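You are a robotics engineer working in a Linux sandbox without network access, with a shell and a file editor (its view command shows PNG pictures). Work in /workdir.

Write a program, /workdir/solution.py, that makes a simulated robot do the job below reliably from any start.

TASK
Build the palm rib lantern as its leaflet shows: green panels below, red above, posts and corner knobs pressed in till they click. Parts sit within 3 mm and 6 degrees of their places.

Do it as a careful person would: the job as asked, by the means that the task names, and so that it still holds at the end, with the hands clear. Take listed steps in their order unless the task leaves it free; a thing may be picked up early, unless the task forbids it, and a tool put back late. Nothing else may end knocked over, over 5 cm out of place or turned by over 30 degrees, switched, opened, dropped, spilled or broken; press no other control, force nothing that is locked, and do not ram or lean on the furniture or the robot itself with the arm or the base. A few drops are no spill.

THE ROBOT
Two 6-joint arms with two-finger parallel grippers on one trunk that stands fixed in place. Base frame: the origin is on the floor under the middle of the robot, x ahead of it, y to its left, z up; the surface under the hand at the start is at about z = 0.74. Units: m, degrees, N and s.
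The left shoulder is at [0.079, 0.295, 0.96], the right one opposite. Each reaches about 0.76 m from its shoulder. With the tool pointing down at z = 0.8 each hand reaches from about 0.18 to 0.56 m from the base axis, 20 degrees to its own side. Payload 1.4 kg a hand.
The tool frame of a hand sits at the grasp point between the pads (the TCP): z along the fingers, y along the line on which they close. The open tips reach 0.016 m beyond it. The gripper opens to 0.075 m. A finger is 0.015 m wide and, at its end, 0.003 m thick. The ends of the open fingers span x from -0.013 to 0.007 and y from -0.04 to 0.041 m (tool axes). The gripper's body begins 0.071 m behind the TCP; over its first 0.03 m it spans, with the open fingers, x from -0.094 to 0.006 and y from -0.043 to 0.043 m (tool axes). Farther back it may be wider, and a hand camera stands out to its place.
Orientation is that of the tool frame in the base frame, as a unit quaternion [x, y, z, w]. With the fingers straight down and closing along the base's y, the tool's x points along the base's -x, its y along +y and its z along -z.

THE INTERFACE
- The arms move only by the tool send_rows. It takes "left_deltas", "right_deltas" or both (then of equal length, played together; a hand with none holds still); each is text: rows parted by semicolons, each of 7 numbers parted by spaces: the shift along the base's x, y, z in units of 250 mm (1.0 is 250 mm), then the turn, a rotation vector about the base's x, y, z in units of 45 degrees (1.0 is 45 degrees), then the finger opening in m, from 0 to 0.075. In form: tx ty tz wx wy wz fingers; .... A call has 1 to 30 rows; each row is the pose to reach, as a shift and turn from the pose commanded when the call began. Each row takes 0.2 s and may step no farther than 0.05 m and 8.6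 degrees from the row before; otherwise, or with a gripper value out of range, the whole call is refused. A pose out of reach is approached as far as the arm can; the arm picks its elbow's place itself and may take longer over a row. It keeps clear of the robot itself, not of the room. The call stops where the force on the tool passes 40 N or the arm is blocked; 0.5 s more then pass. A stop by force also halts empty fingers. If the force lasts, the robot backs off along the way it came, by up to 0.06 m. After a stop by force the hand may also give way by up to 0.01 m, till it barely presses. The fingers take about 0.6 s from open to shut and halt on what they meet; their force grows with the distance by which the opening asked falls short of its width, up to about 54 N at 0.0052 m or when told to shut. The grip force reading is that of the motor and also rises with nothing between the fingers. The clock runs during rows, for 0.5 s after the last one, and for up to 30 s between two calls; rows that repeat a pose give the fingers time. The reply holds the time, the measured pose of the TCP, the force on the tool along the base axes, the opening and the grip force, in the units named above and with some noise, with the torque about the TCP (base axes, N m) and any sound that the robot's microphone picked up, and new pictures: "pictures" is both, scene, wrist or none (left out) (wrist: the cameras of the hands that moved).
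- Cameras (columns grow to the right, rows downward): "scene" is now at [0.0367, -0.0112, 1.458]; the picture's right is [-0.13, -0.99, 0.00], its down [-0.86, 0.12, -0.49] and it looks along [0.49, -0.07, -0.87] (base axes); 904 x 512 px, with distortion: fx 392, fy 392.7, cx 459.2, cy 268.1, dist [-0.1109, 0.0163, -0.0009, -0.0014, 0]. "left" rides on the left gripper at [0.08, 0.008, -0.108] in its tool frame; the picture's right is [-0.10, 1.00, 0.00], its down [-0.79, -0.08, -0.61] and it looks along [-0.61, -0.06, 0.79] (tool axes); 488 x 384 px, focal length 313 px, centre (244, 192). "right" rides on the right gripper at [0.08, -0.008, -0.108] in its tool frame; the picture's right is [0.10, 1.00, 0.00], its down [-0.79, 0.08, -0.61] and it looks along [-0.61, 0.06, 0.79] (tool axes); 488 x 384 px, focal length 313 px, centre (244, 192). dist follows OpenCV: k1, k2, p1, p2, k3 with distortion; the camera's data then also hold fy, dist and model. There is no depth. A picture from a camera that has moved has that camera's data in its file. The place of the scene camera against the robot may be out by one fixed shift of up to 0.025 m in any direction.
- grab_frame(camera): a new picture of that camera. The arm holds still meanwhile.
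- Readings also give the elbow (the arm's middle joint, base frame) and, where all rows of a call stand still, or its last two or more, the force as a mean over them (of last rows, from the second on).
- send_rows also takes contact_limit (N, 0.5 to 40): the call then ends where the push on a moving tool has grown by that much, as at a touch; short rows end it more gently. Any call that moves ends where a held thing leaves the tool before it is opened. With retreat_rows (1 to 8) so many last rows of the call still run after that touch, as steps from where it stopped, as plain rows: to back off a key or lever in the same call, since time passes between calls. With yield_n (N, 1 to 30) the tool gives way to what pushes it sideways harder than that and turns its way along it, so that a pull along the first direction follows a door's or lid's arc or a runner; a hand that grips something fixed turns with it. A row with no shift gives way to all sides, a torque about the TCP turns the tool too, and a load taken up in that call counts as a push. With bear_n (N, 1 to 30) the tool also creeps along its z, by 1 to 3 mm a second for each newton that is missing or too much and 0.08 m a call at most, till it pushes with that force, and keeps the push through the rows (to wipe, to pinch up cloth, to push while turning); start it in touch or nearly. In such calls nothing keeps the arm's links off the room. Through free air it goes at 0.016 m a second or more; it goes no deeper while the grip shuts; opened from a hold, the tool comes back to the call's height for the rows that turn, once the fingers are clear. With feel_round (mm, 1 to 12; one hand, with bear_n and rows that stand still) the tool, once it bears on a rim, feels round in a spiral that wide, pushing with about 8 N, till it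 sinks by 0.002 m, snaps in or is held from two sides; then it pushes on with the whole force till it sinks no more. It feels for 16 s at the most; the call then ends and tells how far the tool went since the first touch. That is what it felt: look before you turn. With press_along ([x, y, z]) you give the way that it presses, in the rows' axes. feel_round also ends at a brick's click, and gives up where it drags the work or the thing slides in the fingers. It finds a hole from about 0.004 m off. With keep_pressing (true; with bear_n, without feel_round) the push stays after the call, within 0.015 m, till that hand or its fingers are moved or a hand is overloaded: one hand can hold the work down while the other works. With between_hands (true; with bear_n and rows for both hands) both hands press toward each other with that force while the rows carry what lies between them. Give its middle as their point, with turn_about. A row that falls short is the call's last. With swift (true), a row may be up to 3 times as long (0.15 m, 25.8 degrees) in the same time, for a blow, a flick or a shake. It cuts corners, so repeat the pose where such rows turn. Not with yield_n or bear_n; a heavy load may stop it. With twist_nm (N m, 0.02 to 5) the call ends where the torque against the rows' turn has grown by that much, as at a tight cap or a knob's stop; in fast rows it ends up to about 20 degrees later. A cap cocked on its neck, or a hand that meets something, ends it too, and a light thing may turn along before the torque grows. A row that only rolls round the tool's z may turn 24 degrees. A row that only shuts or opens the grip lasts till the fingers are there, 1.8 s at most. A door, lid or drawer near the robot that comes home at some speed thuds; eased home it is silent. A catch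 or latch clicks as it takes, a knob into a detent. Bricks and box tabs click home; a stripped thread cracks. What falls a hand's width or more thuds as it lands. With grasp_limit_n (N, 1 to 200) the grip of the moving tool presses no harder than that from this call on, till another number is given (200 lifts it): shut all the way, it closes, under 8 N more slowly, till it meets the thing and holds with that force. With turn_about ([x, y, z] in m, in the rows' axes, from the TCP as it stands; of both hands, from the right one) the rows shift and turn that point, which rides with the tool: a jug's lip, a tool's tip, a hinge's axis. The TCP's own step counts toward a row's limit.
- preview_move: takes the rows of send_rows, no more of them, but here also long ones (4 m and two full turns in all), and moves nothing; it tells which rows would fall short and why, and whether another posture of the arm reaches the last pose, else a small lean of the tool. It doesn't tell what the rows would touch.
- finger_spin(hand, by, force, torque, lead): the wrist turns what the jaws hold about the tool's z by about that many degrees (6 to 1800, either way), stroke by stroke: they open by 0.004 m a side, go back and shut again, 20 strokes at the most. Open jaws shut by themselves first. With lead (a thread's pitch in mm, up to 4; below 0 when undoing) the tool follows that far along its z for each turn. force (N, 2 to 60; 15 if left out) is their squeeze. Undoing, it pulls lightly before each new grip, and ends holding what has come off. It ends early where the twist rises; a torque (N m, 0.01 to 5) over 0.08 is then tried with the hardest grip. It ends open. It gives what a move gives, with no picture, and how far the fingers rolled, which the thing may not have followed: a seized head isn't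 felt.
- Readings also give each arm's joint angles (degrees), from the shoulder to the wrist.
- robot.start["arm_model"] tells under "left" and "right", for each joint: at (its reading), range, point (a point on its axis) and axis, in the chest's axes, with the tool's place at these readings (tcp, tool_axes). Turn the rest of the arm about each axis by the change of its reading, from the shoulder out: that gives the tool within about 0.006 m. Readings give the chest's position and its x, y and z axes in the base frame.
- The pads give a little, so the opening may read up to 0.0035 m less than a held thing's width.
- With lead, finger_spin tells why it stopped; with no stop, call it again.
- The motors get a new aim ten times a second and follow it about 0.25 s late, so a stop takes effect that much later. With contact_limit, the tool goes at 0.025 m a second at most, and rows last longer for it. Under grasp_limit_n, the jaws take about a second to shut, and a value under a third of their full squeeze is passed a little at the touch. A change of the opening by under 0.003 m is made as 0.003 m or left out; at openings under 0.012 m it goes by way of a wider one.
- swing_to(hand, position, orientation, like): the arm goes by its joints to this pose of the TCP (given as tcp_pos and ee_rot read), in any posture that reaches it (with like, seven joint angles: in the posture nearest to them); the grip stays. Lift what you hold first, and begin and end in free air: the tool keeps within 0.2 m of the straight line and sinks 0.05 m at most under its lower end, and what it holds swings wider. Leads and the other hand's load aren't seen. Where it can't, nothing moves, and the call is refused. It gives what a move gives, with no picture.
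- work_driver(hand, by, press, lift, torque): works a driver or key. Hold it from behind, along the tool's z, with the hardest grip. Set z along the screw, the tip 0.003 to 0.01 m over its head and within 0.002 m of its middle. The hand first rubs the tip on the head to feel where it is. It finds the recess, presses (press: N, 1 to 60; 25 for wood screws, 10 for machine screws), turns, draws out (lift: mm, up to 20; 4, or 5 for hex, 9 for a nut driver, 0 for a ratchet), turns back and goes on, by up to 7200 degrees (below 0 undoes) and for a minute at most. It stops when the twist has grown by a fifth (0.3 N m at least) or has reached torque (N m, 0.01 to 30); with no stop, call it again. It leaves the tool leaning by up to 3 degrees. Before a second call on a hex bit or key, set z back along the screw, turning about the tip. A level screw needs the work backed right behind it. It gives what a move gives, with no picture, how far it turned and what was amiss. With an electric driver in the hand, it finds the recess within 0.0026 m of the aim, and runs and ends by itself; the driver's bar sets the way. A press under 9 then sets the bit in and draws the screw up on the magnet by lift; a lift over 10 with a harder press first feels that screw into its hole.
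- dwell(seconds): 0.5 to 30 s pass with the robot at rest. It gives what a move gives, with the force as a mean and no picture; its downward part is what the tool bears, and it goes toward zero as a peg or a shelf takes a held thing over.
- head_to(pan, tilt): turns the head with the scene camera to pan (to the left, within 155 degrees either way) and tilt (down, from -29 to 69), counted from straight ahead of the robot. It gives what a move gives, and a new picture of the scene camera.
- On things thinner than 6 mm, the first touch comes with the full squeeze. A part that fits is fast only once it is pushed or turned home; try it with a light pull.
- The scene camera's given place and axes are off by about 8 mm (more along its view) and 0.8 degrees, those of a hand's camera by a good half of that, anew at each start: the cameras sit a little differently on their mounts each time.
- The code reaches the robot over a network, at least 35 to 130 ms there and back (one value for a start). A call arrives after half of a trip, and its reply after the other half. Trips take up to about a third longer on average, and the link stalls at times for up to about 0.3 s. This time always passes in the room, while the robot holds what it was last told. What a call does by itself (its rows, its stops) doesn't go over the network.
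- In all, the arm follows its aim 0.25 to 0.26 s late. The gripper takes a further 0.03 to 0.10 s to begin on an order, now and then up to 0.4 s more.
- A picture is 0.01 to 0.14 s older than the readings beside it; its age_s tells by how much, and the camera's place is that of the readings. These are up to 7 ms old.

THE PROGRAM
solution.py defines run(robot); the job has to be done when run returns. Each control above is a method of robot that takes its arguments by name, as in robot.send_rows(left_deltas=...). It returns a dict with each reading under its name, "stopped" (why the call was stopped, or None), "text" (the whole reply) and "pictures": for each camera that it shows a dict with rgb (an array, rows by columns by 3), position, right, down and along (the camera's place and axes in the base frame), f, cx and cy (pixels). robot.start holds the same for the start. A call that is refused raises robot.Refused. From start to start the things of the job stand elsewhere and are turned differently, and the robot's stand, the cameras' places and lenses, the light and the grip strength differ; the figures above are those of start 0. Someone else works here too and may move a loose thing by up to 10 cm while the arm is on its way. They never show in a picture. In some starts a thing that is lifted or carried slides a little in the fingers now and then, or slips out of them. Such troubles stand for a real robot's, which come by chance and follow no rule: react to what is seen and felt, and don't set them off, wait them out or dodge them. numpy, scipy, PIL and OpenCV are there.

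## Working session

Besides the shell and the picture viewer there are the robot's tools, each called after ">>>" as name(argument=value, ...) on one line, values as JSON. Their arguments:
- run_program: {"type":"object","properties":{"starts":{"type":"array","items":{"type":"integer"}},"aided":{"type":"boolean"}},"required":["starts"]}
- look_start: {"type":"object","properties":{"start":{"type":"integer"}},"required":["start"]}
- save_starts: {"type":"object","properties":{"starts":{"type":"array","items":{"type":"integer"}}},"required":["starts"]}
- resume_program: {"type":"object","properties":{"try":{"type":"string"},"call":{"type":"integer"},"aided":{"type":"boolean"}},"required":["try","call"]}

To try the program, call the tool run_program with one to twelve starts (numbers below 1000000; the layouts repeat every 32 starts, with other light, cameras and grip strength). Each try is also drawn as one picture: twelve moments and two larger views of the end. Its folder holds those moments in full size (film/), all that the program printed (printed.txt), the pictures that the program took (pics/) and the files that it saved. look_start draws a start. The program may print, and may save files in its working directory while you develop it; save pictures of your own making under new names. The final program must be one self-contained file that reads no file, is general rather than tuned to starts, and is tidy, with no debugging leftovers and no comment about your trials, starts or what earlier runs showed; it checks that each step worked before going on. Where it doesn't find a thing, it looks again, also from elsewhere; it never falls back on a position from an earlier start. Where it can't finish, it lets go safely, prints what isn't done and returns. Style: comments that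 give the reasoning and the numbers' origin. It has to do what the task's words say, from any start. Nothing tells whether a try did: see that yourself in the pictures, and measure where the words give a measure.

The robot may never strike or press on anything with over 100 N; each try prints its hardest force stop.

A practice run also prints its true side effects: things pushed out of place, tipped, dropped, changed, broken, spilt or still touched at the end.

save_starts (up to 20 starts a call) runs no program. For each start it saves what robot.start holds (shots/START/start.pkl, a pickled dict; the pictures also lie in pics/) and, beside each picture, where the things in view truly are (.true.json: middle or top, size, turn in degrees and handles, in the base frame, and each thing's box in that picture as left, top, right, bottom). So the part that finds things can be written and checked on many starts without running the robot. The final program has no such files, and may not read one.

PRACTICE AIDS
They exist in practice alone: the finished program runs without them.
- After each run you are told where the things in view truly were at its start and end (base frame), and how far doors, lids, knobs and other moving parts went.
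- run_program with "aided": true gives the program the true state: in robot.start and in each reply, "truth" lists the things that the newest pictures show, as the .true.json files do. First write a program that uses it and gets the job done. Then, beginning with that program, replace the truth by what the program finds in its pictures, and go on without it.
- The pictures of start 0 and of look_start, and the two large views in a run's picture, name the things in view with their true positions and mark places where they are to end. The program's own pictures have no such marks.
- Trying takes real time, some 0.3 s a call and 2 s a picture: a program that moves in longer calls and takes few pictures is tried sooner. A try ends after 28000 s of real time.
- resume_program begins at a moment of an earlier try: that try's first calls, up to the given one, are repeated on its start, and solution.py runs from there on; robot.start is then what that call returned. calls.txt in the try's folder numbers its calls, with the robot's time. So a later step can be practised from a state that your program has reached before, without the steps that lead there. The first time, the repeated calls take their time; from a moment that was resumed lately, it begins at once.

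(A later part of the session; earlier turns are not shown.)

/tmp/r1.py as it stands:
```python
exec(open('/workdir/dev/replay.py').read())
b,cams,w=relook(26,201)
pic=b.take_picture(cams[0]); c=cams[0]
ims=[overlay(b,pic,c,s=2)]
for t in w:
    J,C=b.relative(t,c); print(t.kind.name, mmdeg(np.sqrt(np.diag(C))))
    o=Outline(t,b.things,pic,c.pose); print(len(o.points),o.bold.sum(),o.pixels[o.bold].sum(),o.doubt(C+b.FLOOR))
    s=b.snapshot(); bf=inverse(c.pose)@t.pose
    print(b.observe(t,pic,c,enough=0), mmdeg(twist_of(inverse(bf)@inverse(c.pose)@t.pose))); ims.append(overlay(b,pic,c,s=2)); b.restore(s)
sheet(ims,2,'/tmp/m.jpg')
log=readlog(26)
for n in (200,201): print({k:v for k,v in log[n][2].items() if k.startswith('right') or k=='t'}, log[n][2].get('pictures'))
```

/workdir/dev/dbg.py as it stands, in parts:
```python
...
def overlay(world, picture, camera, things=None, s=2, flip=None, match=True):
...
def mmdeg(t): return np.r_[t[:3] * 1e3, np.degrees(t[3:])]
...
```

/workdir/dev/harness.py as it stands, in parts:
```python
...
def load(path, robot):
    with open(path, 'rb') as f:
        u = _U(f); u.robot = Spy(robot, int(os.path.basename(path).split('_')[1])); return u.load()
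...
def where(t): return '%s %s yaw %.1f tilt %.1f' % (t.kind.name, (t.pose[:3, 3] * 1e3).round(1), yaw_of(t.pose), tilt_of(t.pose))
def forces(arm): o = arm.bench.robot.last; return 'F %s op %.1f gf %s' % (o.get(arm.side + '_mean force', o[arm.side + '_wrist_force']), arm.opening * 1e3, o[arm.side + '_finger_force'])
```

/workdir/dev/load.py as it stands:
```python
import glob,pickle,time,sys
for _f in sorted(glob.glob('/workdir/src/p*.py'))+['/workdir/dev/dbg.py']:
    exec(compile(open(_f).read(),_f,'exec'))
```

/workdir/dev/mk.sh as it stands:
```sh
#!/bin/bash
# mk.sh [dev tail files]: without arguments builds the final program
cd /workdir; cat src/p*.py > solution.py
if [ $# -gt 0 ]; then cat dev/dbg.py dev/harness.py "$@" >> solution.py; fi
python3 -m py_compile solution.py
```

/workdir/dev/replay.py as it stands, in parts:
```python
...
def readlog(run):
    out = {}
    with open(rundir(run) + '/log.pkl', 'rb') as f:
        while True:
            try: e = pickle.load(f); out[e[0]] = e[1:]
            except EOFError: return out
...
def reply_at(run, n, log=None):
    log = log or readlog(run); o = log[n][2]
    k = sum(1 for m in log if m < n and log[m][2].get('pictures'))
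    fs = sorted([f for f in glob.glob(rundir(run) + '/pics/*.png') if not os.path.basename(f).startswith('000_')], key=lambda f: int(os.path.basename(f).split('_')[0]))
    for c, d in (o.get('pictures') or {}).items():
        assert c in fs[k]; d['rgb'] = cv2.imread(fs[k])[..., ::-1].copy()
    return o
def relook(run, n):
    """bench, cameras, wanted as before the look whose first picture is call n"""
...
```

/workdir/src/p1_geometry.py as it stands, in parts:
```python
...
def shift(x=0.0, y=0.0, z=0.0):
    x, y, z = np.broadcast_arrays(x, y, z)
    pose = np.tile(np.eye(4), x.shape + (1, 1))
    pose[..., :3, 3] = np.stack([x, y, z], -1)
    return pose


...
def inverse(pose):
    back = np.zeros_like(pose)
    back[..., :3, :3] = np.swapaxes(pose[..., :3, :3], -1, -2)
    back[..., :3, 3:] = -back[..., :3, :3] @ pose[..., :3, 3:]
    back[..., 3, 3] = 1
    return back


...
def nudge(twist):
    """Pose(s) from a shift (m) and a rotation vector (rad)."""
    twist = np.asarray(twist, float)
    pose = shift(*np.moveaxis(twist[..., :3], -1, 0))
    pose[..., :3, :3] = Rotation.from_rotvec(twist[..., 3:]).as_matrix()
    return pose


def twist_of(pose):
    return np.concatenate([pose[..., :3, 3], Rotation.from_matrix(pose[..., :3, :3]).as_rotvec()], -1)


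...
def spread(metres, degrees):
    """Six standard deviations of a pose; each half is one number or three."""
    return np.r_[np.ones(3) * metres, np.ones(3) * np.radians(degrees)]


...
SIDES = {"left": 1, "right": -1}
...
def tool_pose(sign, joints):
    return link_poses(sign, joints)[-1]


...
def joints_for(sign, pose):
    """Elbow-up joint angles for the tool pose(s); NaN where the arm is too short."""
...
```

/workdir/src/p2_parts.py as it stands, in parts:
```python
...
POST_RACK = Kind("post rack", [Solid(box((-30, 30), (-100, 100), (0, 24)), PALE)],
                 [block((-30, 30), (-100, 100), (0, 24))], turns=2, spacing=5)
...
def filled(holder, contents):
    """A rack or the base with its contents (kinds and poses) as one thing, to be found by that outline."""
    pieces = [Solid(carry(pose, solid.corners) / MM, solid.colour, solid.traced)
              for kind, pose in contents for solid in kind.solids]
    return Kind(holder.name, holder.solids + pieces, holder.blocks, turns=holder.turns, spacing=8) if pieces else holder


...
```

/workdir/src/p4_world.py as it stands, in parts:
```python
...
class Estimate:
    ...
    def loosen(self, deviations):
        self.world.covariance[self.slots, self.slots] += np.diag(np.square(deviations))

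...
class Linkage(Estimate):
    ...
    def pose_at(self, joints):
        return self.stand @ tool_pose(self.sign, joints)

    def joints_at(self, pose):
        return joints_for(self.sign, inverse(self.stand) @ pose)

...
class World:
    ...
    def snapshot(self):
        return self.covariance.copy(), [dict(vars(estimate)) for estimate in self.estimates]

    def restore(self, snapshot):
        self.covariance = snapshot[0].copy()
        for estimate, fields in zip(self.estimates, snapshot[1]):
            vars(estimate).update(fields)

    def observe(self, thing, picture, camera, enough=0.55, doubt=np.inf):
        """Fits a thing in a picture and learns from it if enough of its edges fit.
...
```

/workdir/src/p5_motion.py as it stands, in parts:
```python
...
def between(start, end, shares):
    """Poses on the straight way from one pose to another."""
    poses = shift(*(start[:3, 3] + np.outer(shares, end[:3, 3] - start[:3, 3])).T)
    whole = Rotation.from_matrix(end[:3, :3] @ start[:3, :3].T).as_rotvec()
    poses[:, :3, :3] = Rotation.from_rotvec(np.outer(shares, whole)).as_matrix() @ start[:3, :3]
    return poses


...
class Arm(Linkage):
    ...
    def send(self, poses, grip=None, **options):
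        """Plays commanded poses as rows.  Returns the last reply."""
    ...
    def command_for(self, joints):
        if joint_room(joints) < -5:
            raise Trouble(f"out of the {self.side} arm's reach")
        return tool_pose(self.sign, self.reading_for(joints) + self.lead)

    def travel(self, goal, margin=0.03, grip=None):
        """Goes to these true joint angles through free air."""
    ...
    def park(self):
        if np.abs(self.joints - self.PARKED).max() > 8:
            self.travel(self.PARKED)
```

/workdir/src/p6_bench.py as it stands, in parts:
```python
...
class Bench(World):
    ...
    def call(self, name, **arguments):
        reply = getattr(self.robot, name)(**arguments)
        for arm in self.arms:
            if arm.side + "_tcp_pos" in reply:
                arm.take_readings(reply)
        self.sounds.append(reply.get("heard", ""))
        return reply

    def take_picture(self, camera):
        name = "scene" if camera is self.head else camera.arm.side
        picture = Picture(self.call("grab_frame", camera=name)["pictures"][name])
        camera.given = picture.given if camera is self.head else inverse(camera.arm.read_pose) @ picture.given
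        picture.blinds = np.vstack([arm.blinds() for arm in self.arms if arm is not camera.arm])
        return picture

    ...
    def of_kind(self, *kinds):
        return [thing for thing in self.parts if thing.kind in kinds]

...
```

View /tmp/m.jpg

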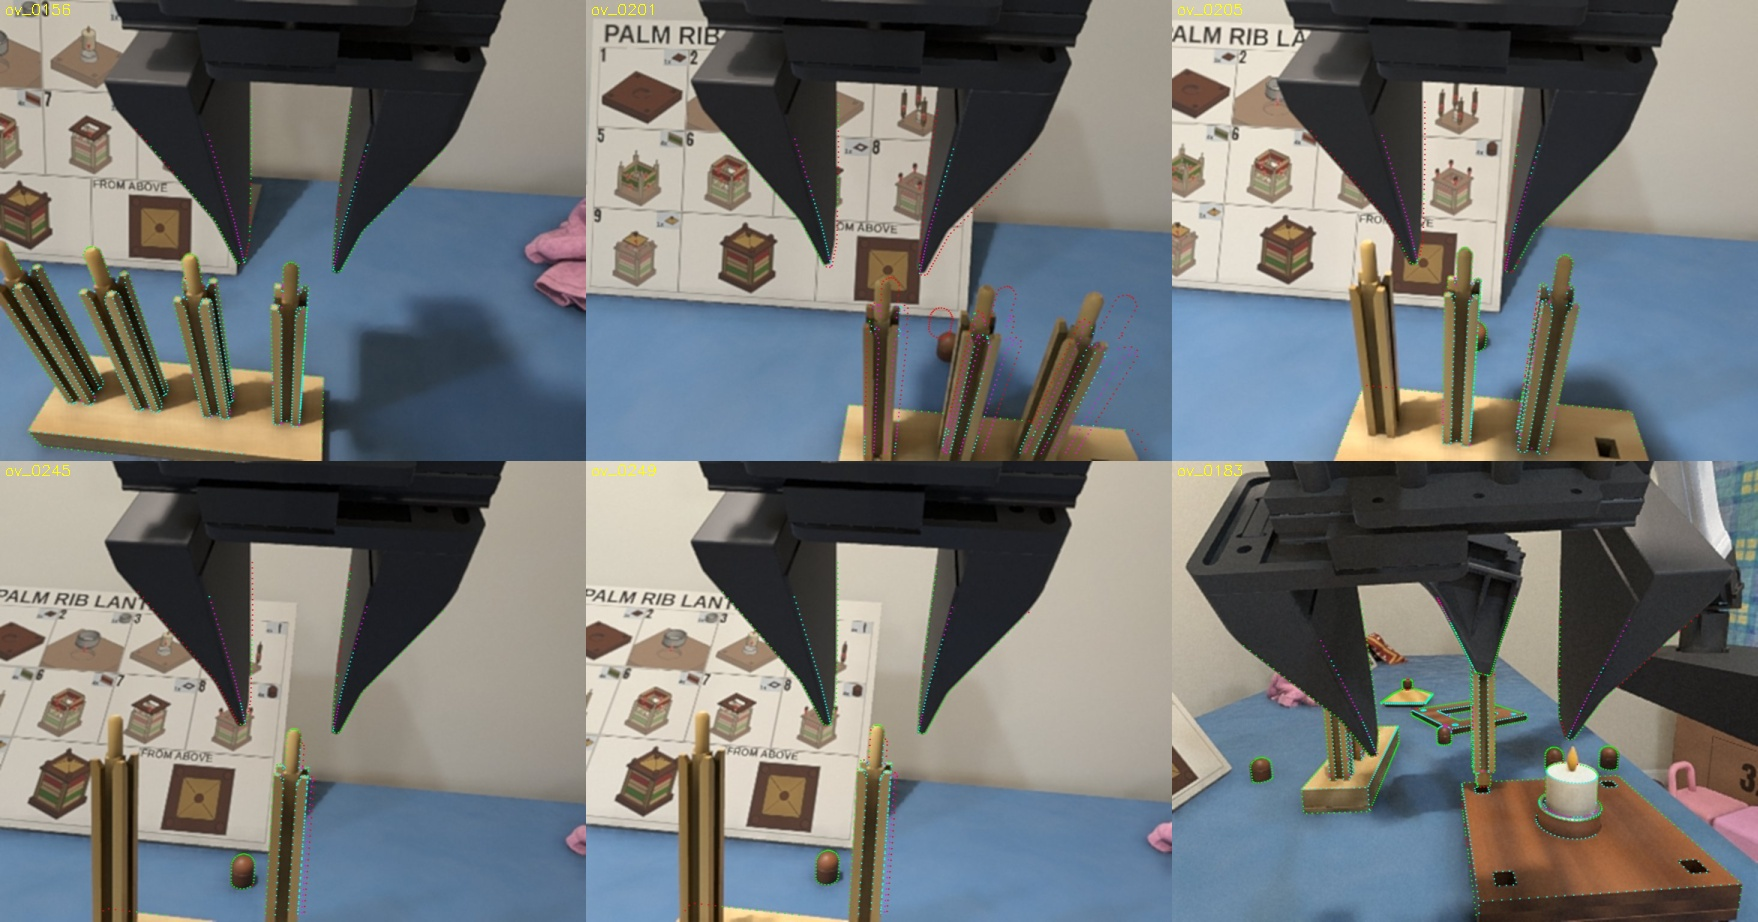

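```bash
cd /workdir; ls runs/026_start0/pics | head -8; ls runs/026_start0/pics | tail -3;  ls runs/026_start0/pics/*.png | wc -l; python3 - <<'E'
exec(open('/workdir/dev/replay.py').read())
log=readlog(26); print(sum(1 for m in log if log[m][2].get('pictures')), [(m,list(log[m][2]['pictures'])) for m in log if log[m][2].get('pictures')][:4])
E
```

```text
146_left.json
146_left.png
149_scene.json
149_scene.png
151_left.json
151_left.png
153_left.json
153_left.png
430_left.png
433_right.json
433_right.png
97
96 [(119, ['scene']), (121, ['left']), (123, ['left']), (125, ['left'])]
```

```bash
cd /workdir; export OMP_NUM_THREADS=1 OPENBLAS_NUM_THREADS=1; python3 - <<'E'
p='dev/replay.py'; s=open(p).read()
s=s.replace("    for c, d in (o.get('pictures') or {}).items():","    fs = fs[-sum(1 for m in log if log[m][2].get('pictures')):]\n    for c, d in (o.get('pictures') or {}).items():")
open(p,'w').write(s)
E
python3 /tmp/r1.py
```

```text
post rack [1.17 1.17 0.45 0.1  0.12 0.31]
40 40 182.66019285784267 1.2253752684526982
0.06876179667939884 [ 0.02 -0.96  0.07 -0.02 -0.   -0.01]
post [1.27 1.2  0.57 0.32 0.32 0.43]
281 85 303.9807545311661 2.086107152142682
0.537329870161749 [-1.78 -6.11 -0.5  -0.12 -0.13  0.12]
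{'t': 573.4, 'right_tcp_pos': [0.5184, -0.0784, 0.9482], 'right_ee_rot': [-0.008, 0.978, -0.011, 0.21], 'right_wrist_force': [4.1, 3.2, 2.1], 'right_torque': [-0.01, 0.01, -0.01], 'right_opening': 0.0342, 'right_finger_force': 0.2, 'right_joint angles': [27.6, 46.3, 0.0, 47.4, 65.0, 101.9, 24.5], 'right_elbow': [0.247, -0.202, 1.1421], "right joints allow a turn about the tool's z of": [90.0, -140.0]} {}
{} {'right': {'position': array([ 0.4 , -0.08,  1.01]), 'right': array([-0.1 ,  0.99, -0.06]), 'down': array([0.46, 0.1 , 0.88]), 'along': array([ 0.88,  0.06, -0.47]), 'f': 313.2, 'cx': 244.0, 'cy': 192.0, 'age_s': 0.027}}
```

View /tmp/m.jpg

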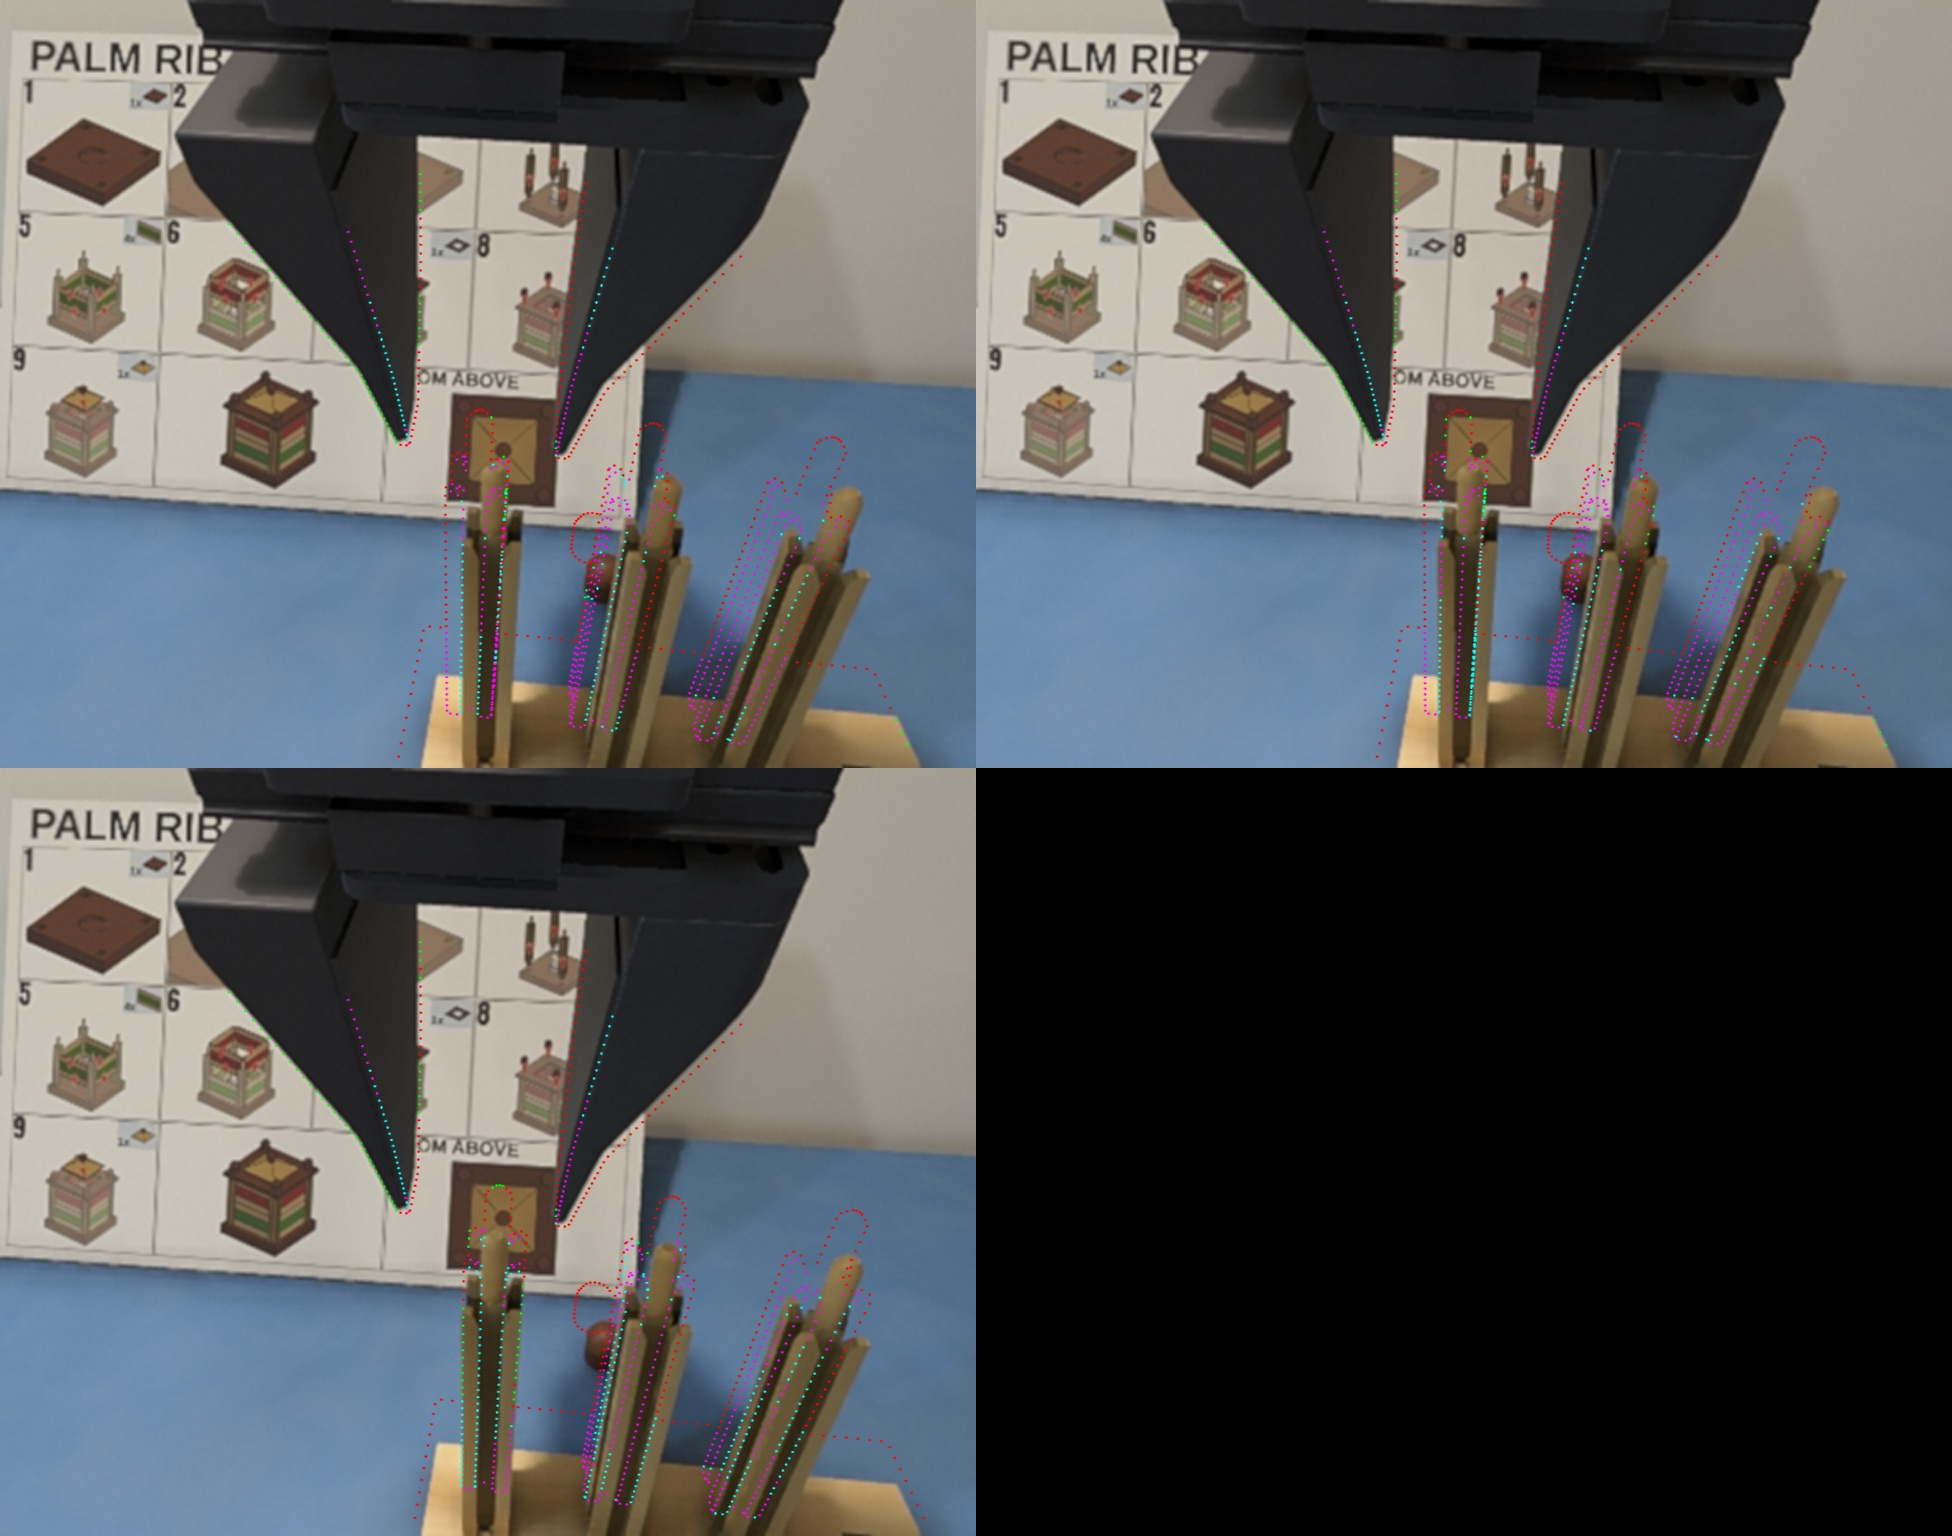

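```bash
cd /workdir; export OMP_NUM_THREADS=1 OPENBLAS_NUM_THREADS=1; cat > /tmp/r2.py <<'E'
exec(open('/workdir/dev/replay.py').read())
log=readlog(26); last={}; ref={}
for n in sorted(log):
    name,kw,o=log[n]
    for s in SIDES:
        if s+'_tcp_pos' in o:
            P=shift(*o[s+'_tcp_pos']); P[:3,:3]=Rotation.from_quat(o[s+'_ee_rot']).as_matrix(); last[s]=P
    for c,d in (o.get('pictures') or {}).items():
        if c in last:
            G=shift(*d['position']); G[:3,:3]=np.c_[d['right'],d['down'],d['along']]
            M=inverse(last[c])@G; ref.setdefault(c,M)
            if n<280: print(n,c,d['age_s'],mmdeg(twist_of(inverse(ref[c])@M)))
print(log[200][1]); print(log[200][2]['text']); print(log[201][2]['text'])
E
python3 /tmp/r2.py
```

```text
121 left 0.02 [ 0.  0.  0. -0. -0. -0.]
123 left 0.035 [ 0.06  0.11  0.14  0.01 -0.02 -0.02]
125 left 0.02 [-0.19  0.08 -0.08 -0.03 -0.08  0.04]
132 left 0.039 [ 0.19 -0.14  0.   -0.1   0.06  0.05]
133 right 0.025 [-0.  0.  0.  0.  0.  0.]
136 left 0.038 [ 0.11 -0.19 -0.13 -0.01  0.09  0.02]
137 right 0.054 [-0.12  0.07 -0.   -0.    0.04  0.03]
149 left 0.023 [ 0.46 -0.34 -0.18 -0.08 -0.03 -0.06]
150 right 0.042 [-0.13 -0.26  0.11 -0.03  0.09 -0.05]
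156 right 0.034 [ 0.93 -0.74 -1.45 -0.03 -0.02 -0.06]
158 right 0.035 [ 0.51 -1.05 -1.71 -0.03 -0.04  0.02]
160 right 0.047 [ 0.97 -0.78 -1.5  -0.04 -0.07  0.1 ]
167 right 0.036 [ 0.61 -0.88 -1.74  0.03  0.03  0.05]
168 left 0.033 [ 0.86 -0.27  0.05 -0.04 -0.   -0.02]
170 right 0.039 [ 1.11 -1.1  -1.76 -0.09 -0.09  0.  ]
171 left 0.046 [ 0.69 -0.27  0.02 -0.09  0.07 -0.01]
179 right 0.046 [ 0.55 -0.98 -1.57 -0.09  0.06  0.02]
180 left 0.02 [ 0.69 -0.47  0.1  -0.02 -0.03 -0.01]
182 right 0.026 [ 0.48 -1.28 -1.69 -0.07  0.01  0.  ]
183 left 0.033 [ 0.89 -0.3  -0.04 -0.02 -0.05 -0.02]
195 right 0.053 [ 0.43 -0.7  -1.71  0.04  0.02  0.02]
196 left 0.041 [ 0.98 -0.14  0.12 -0.04 -0.01  0.08]
201 right 0.027 [ 0.91  0.04 -1.12 -0.24  0.08  0.08]
205 right 0.025 [ 1.12 -0.94 -1.9  -0.18  0.02 -0.03]
207 right 0.036 [ 0.85 -1.56 -1.29 -0.02 -0.    0.  ]
209 right 0.038 [ 0.56 -0.84 -1.92 -0.08  0.02 -0.02]
216 right 0.03 [ 0.65 -0.85 -1.58 -0.03  0.02 -0.03]
217 left 0.027 [ 0.41 -0.07  0.27  0.01  0.09 -0.01]
221 right 0.046 [ 0.59 -0.99 -1.43 -0.07  0.07 -0.  ]
222 left 0.02 [ 0.48 -0.36  0.31 -0.08  0.08  0.04]
239 right 0.027 [ 0.87 -0.72 -1.62 -0.06 -0.13  0.01]
240 left 0.034 [ 0.32 -0.26  0.23 -0.09  0.08  0.02]
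245 right 0.043 [ 0.83 -0.52 -1.9   0.06  0.08 -0.02]
249 right 0.023 [ 0.7  -0.41 -1.51 -0.01  0.03 -0.08]
251 right 0.032 [ 0.84 -0.51 -1.44  0.06 -0.02 -0.  ]
253 right 0.023 [ 0.72 -0.53 -1.49  0.02 -0.07 -0.02]
260 right 0.031 [-0.03 -0.31  0.35  0.04 -0.01 -0.07]
261 left 0.052 [ 0.43 -0.29 -0.31 -0.07  0.05  0.02]
264 right 0.042 [-0.01  0.13  0.27  0.06  0.02  0.02]
265 left 0.039 [ 0.45 -0.03 -0.25  0.03  0.05  0.06]
277 right 0.034 [-0.17 -0.26  0.24  0.03  0.01  0.05]
278 left 0.041 [ 0.23  0.01 -0.34 -0.04  0.11  0.01]
{'right_deltas': '0.056242 -0.088244 0.109021 -0.138546 -0.084746 0.001914 0.034000; 0.056242 -0.088244 0.109021 -0.138546 -0.084746 0.001914 0.034000; 0.103326 -0.092134 0.115970 -0.138233 -0.087971 0.033585 0.034000; 0.167621 -0.093924 0.124089 -0.137767 -0.092346 0.075794 0.034000; 0.248239 -0.090579 0.132228 -0.137115 -0.097817 0.127369 0.034000; 0.343875 -0.078686 0.139200 -0.136230 -0.104331 0.187140 0.034000; 0.452561 -0.054706 0.143859 -0.135055 -0.111837 0.253939 0.034000; 0.571515 -0.015287 0.145175 -0.133525 -0.120279 0.326594 0.034000; 0.697099 0.042381 0.142296 -0.131568 -0.129585 0.403935 0.034000; 0.824931 0.120196 0.134609 -0.129113 -0.139669 0.484791 0.034000; 0.950135 0.218826 0.121772 -0.126096 -0.150422 0.567990 0.034000; 1.067721 0.337497 0.103747 -0.122469 -0.161706 0.652361 0.034000; 1.173043 0.473919 0.080800 -0.118208 -0.173362 0.736729 0.034000; 1.262266 0.624391 0.053495 -0.113325 -0.185202 0.819924 0.034000; 1.332771 0.784069 0.022665 -0.107871 -0.197015 0.900771 0.034000; 1.383438 0.947347 -0.010629 -0.101949 -0.208574 0.978098 0.034000; 1.414752 1.108315 -0.045146 -0.095713 -0.219640 1.050734 0.034000; 1.428734 1.261189 -0.079519 -0.089367 -0.229969 1.117507 0.034000; 1.428699 1.400663 -0.112316 -0.083165 -0.239318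 1.177249 0.034000; 1.418887 1.522136 -0.142089 -0.077399 -0.247453 1.228792 0.034000; 1.404013 1.621764 -0.167424 -0.072382 -0.254149 1.270968 0.034000; 1.388780 1.696376 -0.186984 -0.068438 -0.259190 1.302612 0.034000; 1.388780 1.696376 -0.186984 -0.068438 -0.259190 1.302612 0.034000; 1.388961 1.698895 -0.347229 -0.068348 -0.259577 1.302600 0.034000; 1.388961 1.698895 -0.347229 -0.068348 -0.259577 1.302600 0.034000'}
t: 573.4
left_tcp_pos: [0.1615, 0.4895, 1.0385]
left_ee_rot: [-0.504, 0.859, 0.055, 0.068]
left_wrist_force: [0.6, 1.2, -0.3]
left_torque: [0.04, -0.03, 0.0]
left_opening: 0.0749
left_finger_force: 0.1
left_joint angles: [-60.6, -10.3, 0.0, 99.6, 80.8, 91.5, 0.0]
left_elbow: [0.0468, 0.276, 1.2199]
right_tcp_pos: [0.5184, -0.0784, 0.9482]
right_ee_rot: [-0.008, 0.978, -0.011, 0.21]
right_wrist_force: [4.1, 3.2, 2.1]
right_torque: [-0.01, 0.01, -0.01]
right_opening: 0.0342
right_finger_force: 0.2
right_joint angles: [27.6, 46.3, 0.0, 47.4, 65.0, 101.9, 24.5]
right_elbow: [0.247, -0.202, 1.1421]
right joints allow a turn about the tool's z of: [90.0, -140.0]
chest position: [0.0001, 0.0001, 0.9601]
chest axes: [[1.0, 0.0, 0.0], [0.0, 1.0, 0.0], [0.0, 0.0, 1.0]]
head pan, tilt: [0.0, 61.9]
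taken
```

```bash
cd /workdir; export OMP_NUM_THREADS=1 OPENBLAS_NUM_THREADS=1; cat > /tmp/r1.py <<'E'
exec(open('/workdir/dev/replay.py').read())
b,cams,w=relook(26,201)
pic=b.take_picture(cams[0]); c=cams[0]; a=c.arm
print(a.read,a.joints,a.errors,a.slack, joints_for(a.sign,a.command))
for n in (195,205):
    bb,cc,_=relook(26,n); print(n,cc[0].arm.errors, where(bb.of_kind(POST_RACK)[0]), mmdeg(twist_of(cc[0].error)))
print(where(w[0]), mmdeg(twist_of(c.error)))
rack=w[0]; posts=[t for t in b.things if t.parent is rack]
kind=rack.kind; rack.kind=filled(kind,[(t.kind,t.local) for t in posts]); b.things=[t for t in b.things if t not in posts]
P0=c.pose; c.loosen(spread(.015,3))
for k in range(2): print(b.observe(rack,pic,c,enough=0), mmdeg(twist_of(inverse(P0)@c.pose)))
cv2.imwrite('/tmp/m.jpg',overlay(b,pic,c,s=2))
E
python3 /tmp/r1.py
```

```text
[ 27.66  46.2   47.52  64.99 101.93  24.47] [25.61 47.39 47.27 68.38 98.04 25.91] [-1.93  0.73 -0.59  3.1  -3.78  1.47  0.    0.04  0.06  0.54  0.65  0.    0.11  0.01  0.02 -0.    0.05  0.03 -0.    0.   -0.   -0.   -0.    0.  ] [-1. -1.  1.  1. -1. -1.] [ 28.03  45.59  47.94  64.48 102.23  24.51]
195 [-1.93  0.71 -0.59  3.12 -3.78  1.47  0.    0.04  0.05  0.55  0.66  0.    0.11  0.01  0.02 -0.01  0.05  0.04  0.    0.01 -0.   -0.02 -0.01  0.01] post rack [ 539.7 -167.7  740. ] yaw -1.1 tilt 0.2 [-2.34 -0.49 -3.88  0.47 -0.02 -0.02]
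205 [-1.93  0.73 -0.58  3.1  -3.78  1.48  0.    0.04  0.06  0.54  0.65  0.    0.11  0.01  0.02 -0.    0.05  0.03  0.   -0.   -0.   -0.   -0.   -0.  ] post rack [ 539.7 -167.5  740. ] yaw -1.2 tilt 0.0 [-2.36 -0.49 -3.88  0.47 -0.01 -0.02]
post rack [ 539.7 -167.7  740. ] yaw -1.1 tilt 0.2 [-2.36 -0.49 -3.88  0.47 -0.01 -0.02]
0.9262822200868817 [ 2.63  8.53 -1.63 -2.39  0.46  0.74]
0.9251437419935367 [ 2.61  8.53 -1.64 -2.39  0.47  0.74]
```

View /tmp/m.jpg

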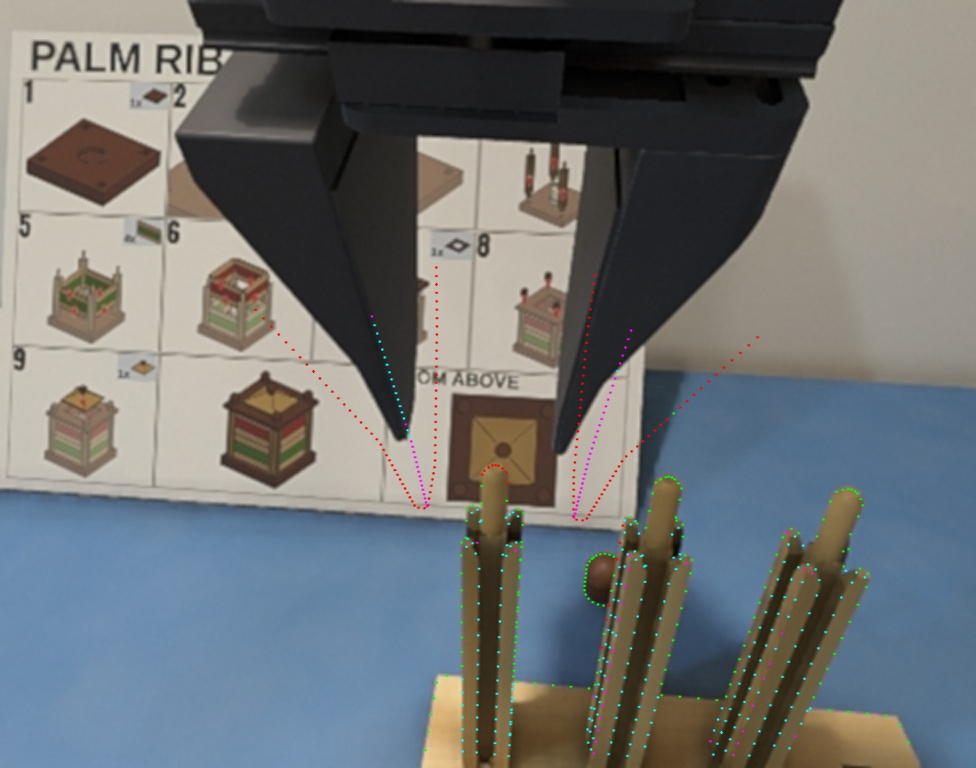

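```bash
cd /workdir; cat > dev/x5.py <<'E'

import glob
def run(robot):
    b = load('/workdir/runs/025_start0/ck_0038_step.pkl', robot); a = b.arms[1]; b.arms[0].park()
    goal = np.array([25.61, 47.39, 47.27, 68.38, 98.04, 25.91]); P = a.pose_at(goal)
    rack = b.of_kind(POST_RACK)[0]; posts = [t for t in b.things if t.parent is rack]
    full = filled(rack.kind, [(t.kind, t.local) for t in posts])
    def shot(tag):
        pic = b.take_picture(a.camera); shots.append((tag, pic, b.snapshot(), b.robot.last['pictures']['right']['age_s']))
    shots = []
    for step, rep in ((.04, 1), (.04, 1), (.02, 1), (.004, 1), (.04, 3)):
        a.travel(a.joints_at(shift(z=.04) @ P), grip=.034)
        end = a.command_for(goal); n = int(round(.04 / step))
        a.send(between(a.command, end, np.r_[1:n + 1, [n] * rep] / n)); print(step, rep, forces(a), a.read)
        for k in range(3): shot('%s %d' % (step, k))
        b.call('dwell', seconds=1); print(forces(a), a.read); shot('%s dwell' % step)
    for tag, pic, snap, age in shots:
        b.restore(snap); kind = rack.kind; rack.kind = full; things = b.things; b.things = [t for t in things if t not in posts]
        c = a.camera; P0 = c.pose; c.loosen(spread(.015, 3))
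        print(tag, age, round(b.observe(rack, pic, c, enough=0), 2), mmdeg(twist_of(inverse(P0) @ c.pose)))
        b.things = things; rack.kind = kind
E
dev/mk.sh dev/x5.py
```

```text
(no output)
```

>>> resume_program(try="025_start0", call=38)

```text
start 0: the program ran to its end; ended at 147 s after 36 calls; force stops 0; side effects: none; picture: runs/027_start0/film.png
truly, at the start (base frame, m): lantern base middle [0.534, 0.07, 0.752], turned 92.0 degrees; candle cup middle [0.294, 0.237, 0.751], turned 137.0 degrees; battery candle middle [0.288, 0.161, 0.771], turned -117.0 degrees; green woven panel middle [0.385, 0.419, 0.776], turned -90.0 degrees; green woven panel middle [0.435, 0.291, 0.776], turned -90.0 degrees; green woven panel middle [0.535, 0.419, 0.776], turned -90.0 degrees; green woven panel middle [0.485, 0.291, 0.776], turned -90.0 degrees; red woven panel middle [0.435, 0.419, 0.776], turned -90.0 degrees; red woven panel middle [0.385, 0.291, 0.776], turned -90.0 degrees; red woven panel middle [0.485, 0.419, 0.776], turned -90.0 degrees; red woven panel middle [0.535, 0.291, 0.776], turned -90.0 degrees; top frame middle [0.416, -0.385, 0.745], turned -151.0 degrees; lantern roof middle [0.38, -0.051, 0.765], turned -97.0 degrees; grooved post middle [0.55, -0.085, 0.829], turned -90.0 degrees; corner knob middle [0.324, -0.148, 0.752], turned -127.0 degrees; grooved post middle [0.55, -0.135, 0.829], turned -90.0 degrees
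truly, at the end (base frame, m): lantern base middle [0.534, 0.07, 0.752], turned 92.0 degrees; candle cup middle [0.294, 0.237, 0.751], turned 137.0 degrees; battery candle middle [0.288, 0.161, 0.771], turned -117.0 degrees; green woven panel middle [0.385, 0.419, 0.776], turned -90.0 degrees; green woven panel middle [0.435, 0.291, 0.776], turned -90.0 degrees; green woven panel middle [0.535, 0.419, 0.776], turned -90.0 degrees; green woven panel middle [0.485, 0.291, 0.776], turned -90.0 degrees; red woven panel middle [0.435, 0.419, 0.776], turned -90.0 degrees; red woven panel middle [0.385, 0.291, 0.776], turned -90.0 degrees; red woven panel middle [0.485, 0.419, 0.776], turned -90.0 degrees; red woven panel middle [0.535, 0.291, 0.776], turned -90.0 degrees; top frame middle [0.416, -0.385, 0.745], turned -151.0 degrees; lantern roof middle [0.38, -0.051, 0.765], turned -97.0 degrees; grooved post middle [0.55, -0.085, 0.829], turned -90.0 degrees; corner knob middle [0.324, -0.148, 0.752], turned -127.0 degrees; grooved post middle [0.55, -0.135, 0.829], turned -90.0 degrees
0.04 1 F [6.0, 3.8, 2.6] op 34.2 gf 0.1 [ 27.74  46.6   47.87  64.7  101.76  24.64]
F [5.15, 2.9, 1.77] op 34.2 gf 0.1 [ 27.71  46.71  48.17  64.89 101.71  24.67]
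0.04 1 F [4.5, 1.9, 1.4] op 34.2 gf 0.1 [ 27.67  46.86  47.95  64.61 101.76  24.71]
F [2.53, 1.44, 1.22] op 34.2 gf 0.1 [ 27.68  46.81  48.1   64.5  101.76  24.71]
0.02 1 F [5.0, 2.7, 2.0] op 34.2 gf 0.0 [ 27.55  45.84  48.21  64.5  101.61  24.52]
F [3.95, 2.29, 2.03] op 34.2 gf 0.0 [ 27.6   45.89  48.59  64.64 101.74  24.61]
0.004 1 F [1.7, 2.2, 0.9] op 34.2 gf 0.0 [ 27.54  46.68  47.31  65.4  101.71  24.59]
F [2.67, 1.8, 1.16] op 34.2 gf 0.0 [ 27.53  46.81  47.08  65.6  101.66  24.59]
0.04 3 F [5.63, 3.23, 1.86] op 34.2 gf 0.1 [ 27.56  47.43  46.22  65.74 101.72  24.6 ]
F [5.29, 3.03, 1.67] op 34.2 gf 0.1 [ 27.55  47.38  46.32  65.69 101.72  24.6 ]
0.04 0 0.035 0.93 [ 0.48  4.55  0.22 -1.01  0.1   0.48]
0.04 1 0.035 0.92 [-0.16  1.75  0.12 -0.38  0.04  0.22]
0.04 2 0.035 0.92 [-0.09  1.26  0.25 -0.18 -0.03  0.19]
0.04 dwell 0.027 0.9 [-0.42  0.16  0.59  0.13 -0.07  0.12]
0.04 0 0.038 0.9 [ 0.    0.17  0.13  0.06 -0.05  0.09]
0.04 1 0.051 0.9 [-0.    0.14  0.15  0.05 -0.05  0.09]
0.04 2 0.028 0.91 [ 0.    0.22  0.09  0.04 -0.05  0.09]
0.04 dwell 0.053 0.91 [ 0.04  0.26  0.14  0.05 -0.05  0.09]
0.02 0 0.054 0.93 [ 0.34  1.43  0.24 -0.23  0.05  0.13]
0.02 1 0.054 0.91 [ 0.21  0.82  0.32 -0.06  0.02  0.09]
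0.02 2 0.034 0.92 [ 0.29  0.42  0.47  0.04 -0.02  0.06]
0.02 dwell 0.049 0.92 [0.46 0.2  0.1  0.05 0.   0.02]
0.004 0 0.025 0.93 [ 0.4   0.09  0.03  0.06 -0.01  0.04]
0.004 1 0.039 0.93 [ 0.4   0.07  0.03  0.05 -0.01  0.03]
0.004 2 0.028 0.93 [ 0.4   0.07  0.03  0.05 -0.01  0.03]
0.004 dwell 0.054 0.93 [ 0.29  0.01 -0.05  0.1  -0.    0.03]
0.04 0 0.038 0.91 [ 0.46  0.07 -0.17  0.05  0.04  0.04]
0.04 1 0.051 0.91 [ 0.57  0.07 -0.14  0.05  0.03  0.03]
0.04 2 0.041 0.91 [ 0.55  0.13 -0.08  0.04  0.04  0.04]
0.04 dwell 0.043 0.92 [ 0.51  0.2  -0.05  0.06  0.02  0.05]
```

```bash
cd /workdir; cat runs/027*/printed.txt
```

```text
0.04 1 F [6.0, 3.8, 2.6] op 34.2 gf 0.1 [ 27.74  46.6   47.87  64.7  101.76  24.64]
F [5.15, 2.9, 1.77] op 34.2 gf 0.1 [ 27.71  46.71  48.17  64.89 101.71  24.67]
0.04 1 F [4.5, 1.9, 1.4] op 34.2 gf 0.1 [ 27.67  46.86  47.95  64.61 101.76  24.71]
F [2.53, 1.44, 1.22] op 34.2 gf 0.1 [ 27.68  46.81  48.1   64.5  101.76  24.71]
0.02 1 F [5.0, 2.7, 2.0] op 34.2 gf 0.0 [ 27.55  45.84  48.21  64.5  101.61  24.52]
F [3.95, 2.29, 2.03] op 34.2 gf 0.0 [ 27.6   45.89  48.59  64.64 101.74  24.61]
0.004 1 F [1.7, 2.2, 0.9] op 34.2 gf 0.0 [ 27.54  46.68  47.31  65.4  101.71  24.59]
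F [2.67, 1.8, 1.16] op 34.2 gf 0.0 [ 27.53  46.81  47.08  65.6  101.66  24.59]
0.04 3 F [5.63, 3.23, 1.86] op 34.2 gf 0.1 [ 27.56  47.43  46.22  65.74 101.72  24.6 ]
F [5.29, 3.03, 1.67] op 34.2 gf 0.1 [ 27.55  47.38  46.32  65.69 101.72  24.6 ]
0.04 0 0.035 0.93 [ 0.48  4.55  0.22 -1.01  0.1   0.48]
0.04 1 0.035 0.92 [-0.16  1.75  0.12 -0.38  0.04  0.22]
0.04 2 0.035 0.92 [-0.09  1.26  0.25 -0.18 -0.03  0.19]
0.04 dwell 0.027 0.9 [-0.42  0.16  0.59  0.13 -0.07  0.12]
0.04 0 0.038 0.9 [ 0.    0.17  0.13  0.06 -0.05  0.09]
0.04 1 0.051 0.9 [-0.    0.14  0.15  0.05 -0.05  0.09]
0.04 2 0.028 0.91 [ 0.    0.22  0.09  0.04 -0.05  0.09]
0.04 dwell 0.053 0.91 [ 0.04  0.26  0.14  0.05 -0.05  0.09]
0.02 0 0.054 0.93 [ 0.34  1.43  0.24 -0.23  0.05  0.13]
0.02 1 0.054 0.91 [ 0.21  0.82  0.32 -0.06  0.02  0.09]
0.02 2 0.034 0.92 [ 0.29  0.42  0.47  0.04 -0.02  0.06]
0.02 dwell 0.049 0.92 [0.46 0.2  0.1  0.05 0.   0.02]
0.004 0 0.025 0.93 [ 0.4   0.09  0.03  0.06 -0.01  0.04]
0.004 1 0.039 0.93 [ 0.4   0.07  0.03  0.05 -0.01  0.03]
0.004 2 0.028 0.93 [ 0.4   0.07  0.03  0.05 -0.01  0.03]
0.004 dwell 0.054 0.93 [ 0.29  0.01 -0.05  0.1  -0.    0.03]
0.04 0 0.038 0.91 [ 0.46  0.07 -0.17  0.05  0.04  0.04]
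0.04 1 0.051 0.91 [ 0.57  0.07 -0.14  0.05  0.03  0.03]
0.04 2 0.041 0.91 [ 0.55  0.13 -0.08  0.04  0.04  0.04]
0.04 dwell 0.043 0.92 [ 0.51  0.2  -0.05  0.06  0.02  0.05]
```

```bash
cd /workdir; export OMP_NUM_THREADS=1 OPENBLAS_NUM_THREADS=1; cat > /tmp/r2.py <<'E'
exec(open('/workdir/dev/replay.py').read())
from scipy.optimize import least_squares
data={'left':[],'right':[]}
for run in (25,26):
  log=readlog(run); last={}
  for n in sorted(log):
    name,kw,o=log[n]
    for s in SIDES:
        if s+'_tcp_pos' in o:
            P=shift(*o[s+'_tcp_pos']); P[:3,:3]=Rotation.from_quat(o[s+'_ee_rot']).as_matrix(); last[s]=(P,np.delete(o[s+'_joint angles'],2))
    for c,d in (o.get('pictures') or {}).items():
        if c in last:
            G=shift(*d['position']); G[:3,:3]=np.c_[d['right'],d['down'],d['along']]; data[c].append((last[c][0],G,last[c][1]))
print(repr(list(d['position'])),repr(list(d['right'])))
for s,D in data.items():
    P,G,Q=map(np.array,zip(*D)); M0=inverse(P[0])@G[0]
    for nm,PP in (('read',P),('fk',tool_pose(SIDES[s],Q))):
      for k in (0,3,6):
        def res(x): 
            t=twist_of(inverse(nudge(np.r_[x[6:],np.zeros(6-k)])@PP@M0@nudge(x[:6]))@G); return (t*[1e3,1e3,1e3,57.3,57.3,57.3])
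        r=least_squares(lambda x:res(x).ravel(),np.zeros(6+k)); print(s,nm,k,'rms',res(r.x).std(0),'D',r.x[6:9]*1e3,np.degrees(r.x[9:]))
    print('ik-read',(joints_for(SIDES[s],P)-Q).std(0),(joints_for(SIDES[s],P)-Q).mean(0))
E
python3 /tmp/r2.py
```

```text
[np.float64(0.4176), np.float64(0.0295), np.float64(0.9287)] [np.float64(0.4142), np.float64(0.9091), np.float64(0.0433)]
left read 0 rms [0.37 0.21 0.23 0.05 0.06 0.04] D [] []
left read 3 rms [0.2  0.2  0.13 0.05 0.06 0.04] D [ 0.53 -0.29  0.82] []
left read 6 rms [0.2  0.2  0.13 0.05 0.06 0.04] D [ 0.54 -0.59  0.86] [-0.02 -0.   -0.  ]
left fk 0 rms [0.38 0.21 0.26 0.05 0.04 0.04] D [] []
left fk 3 rms [0.2  0.19 0.21 0.05 0.04 0.04] D [ 0.54 -0.27  0.69] []
left fk 6 rms [0.2  0.19 0.21 0.05 0.04 0.04] D [ 0.44 -0.34  0.76] [-0.    0.01  0.  ]
ik-read [0.04 0.07 0.1  0.1  0.07 0.06] [ 0.    0.01  0.02 -0.04  0.    0.01]
right read 0 rms [0.41 0.5  0.84 0.06 0.05 0.05] D [] []
right read 3 rms [0.19 0.26 0.17 0.06 0.05 0.05] D [-0.69  1.27  0.54] []
right read 6 rms [0.19 0.26 0.17 0.06 0.05 0.04] D [-1.03  1.22  0.68] [-0.    0.02 -0.  ]
right fk 0 rms [0.43 0.47 0.84 0.06 0.04 0.05] D [] []
right fk 3 rms [0.24 0.28 0.23 0.06 0.04 0.05] D [-0.66  1.22  0.6 ] []
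right fk 6 rms [0.24 0.27 0.23 0.07 0.04 0.05] D [-0.98  1.53  0.77] [ 0.01  0.02 -0.01]
ik-read [0.04 0.06 0.08 0.09 0.06 0.06] [-0.    0.02  0.01 -0.03  0.01  0.01]
```

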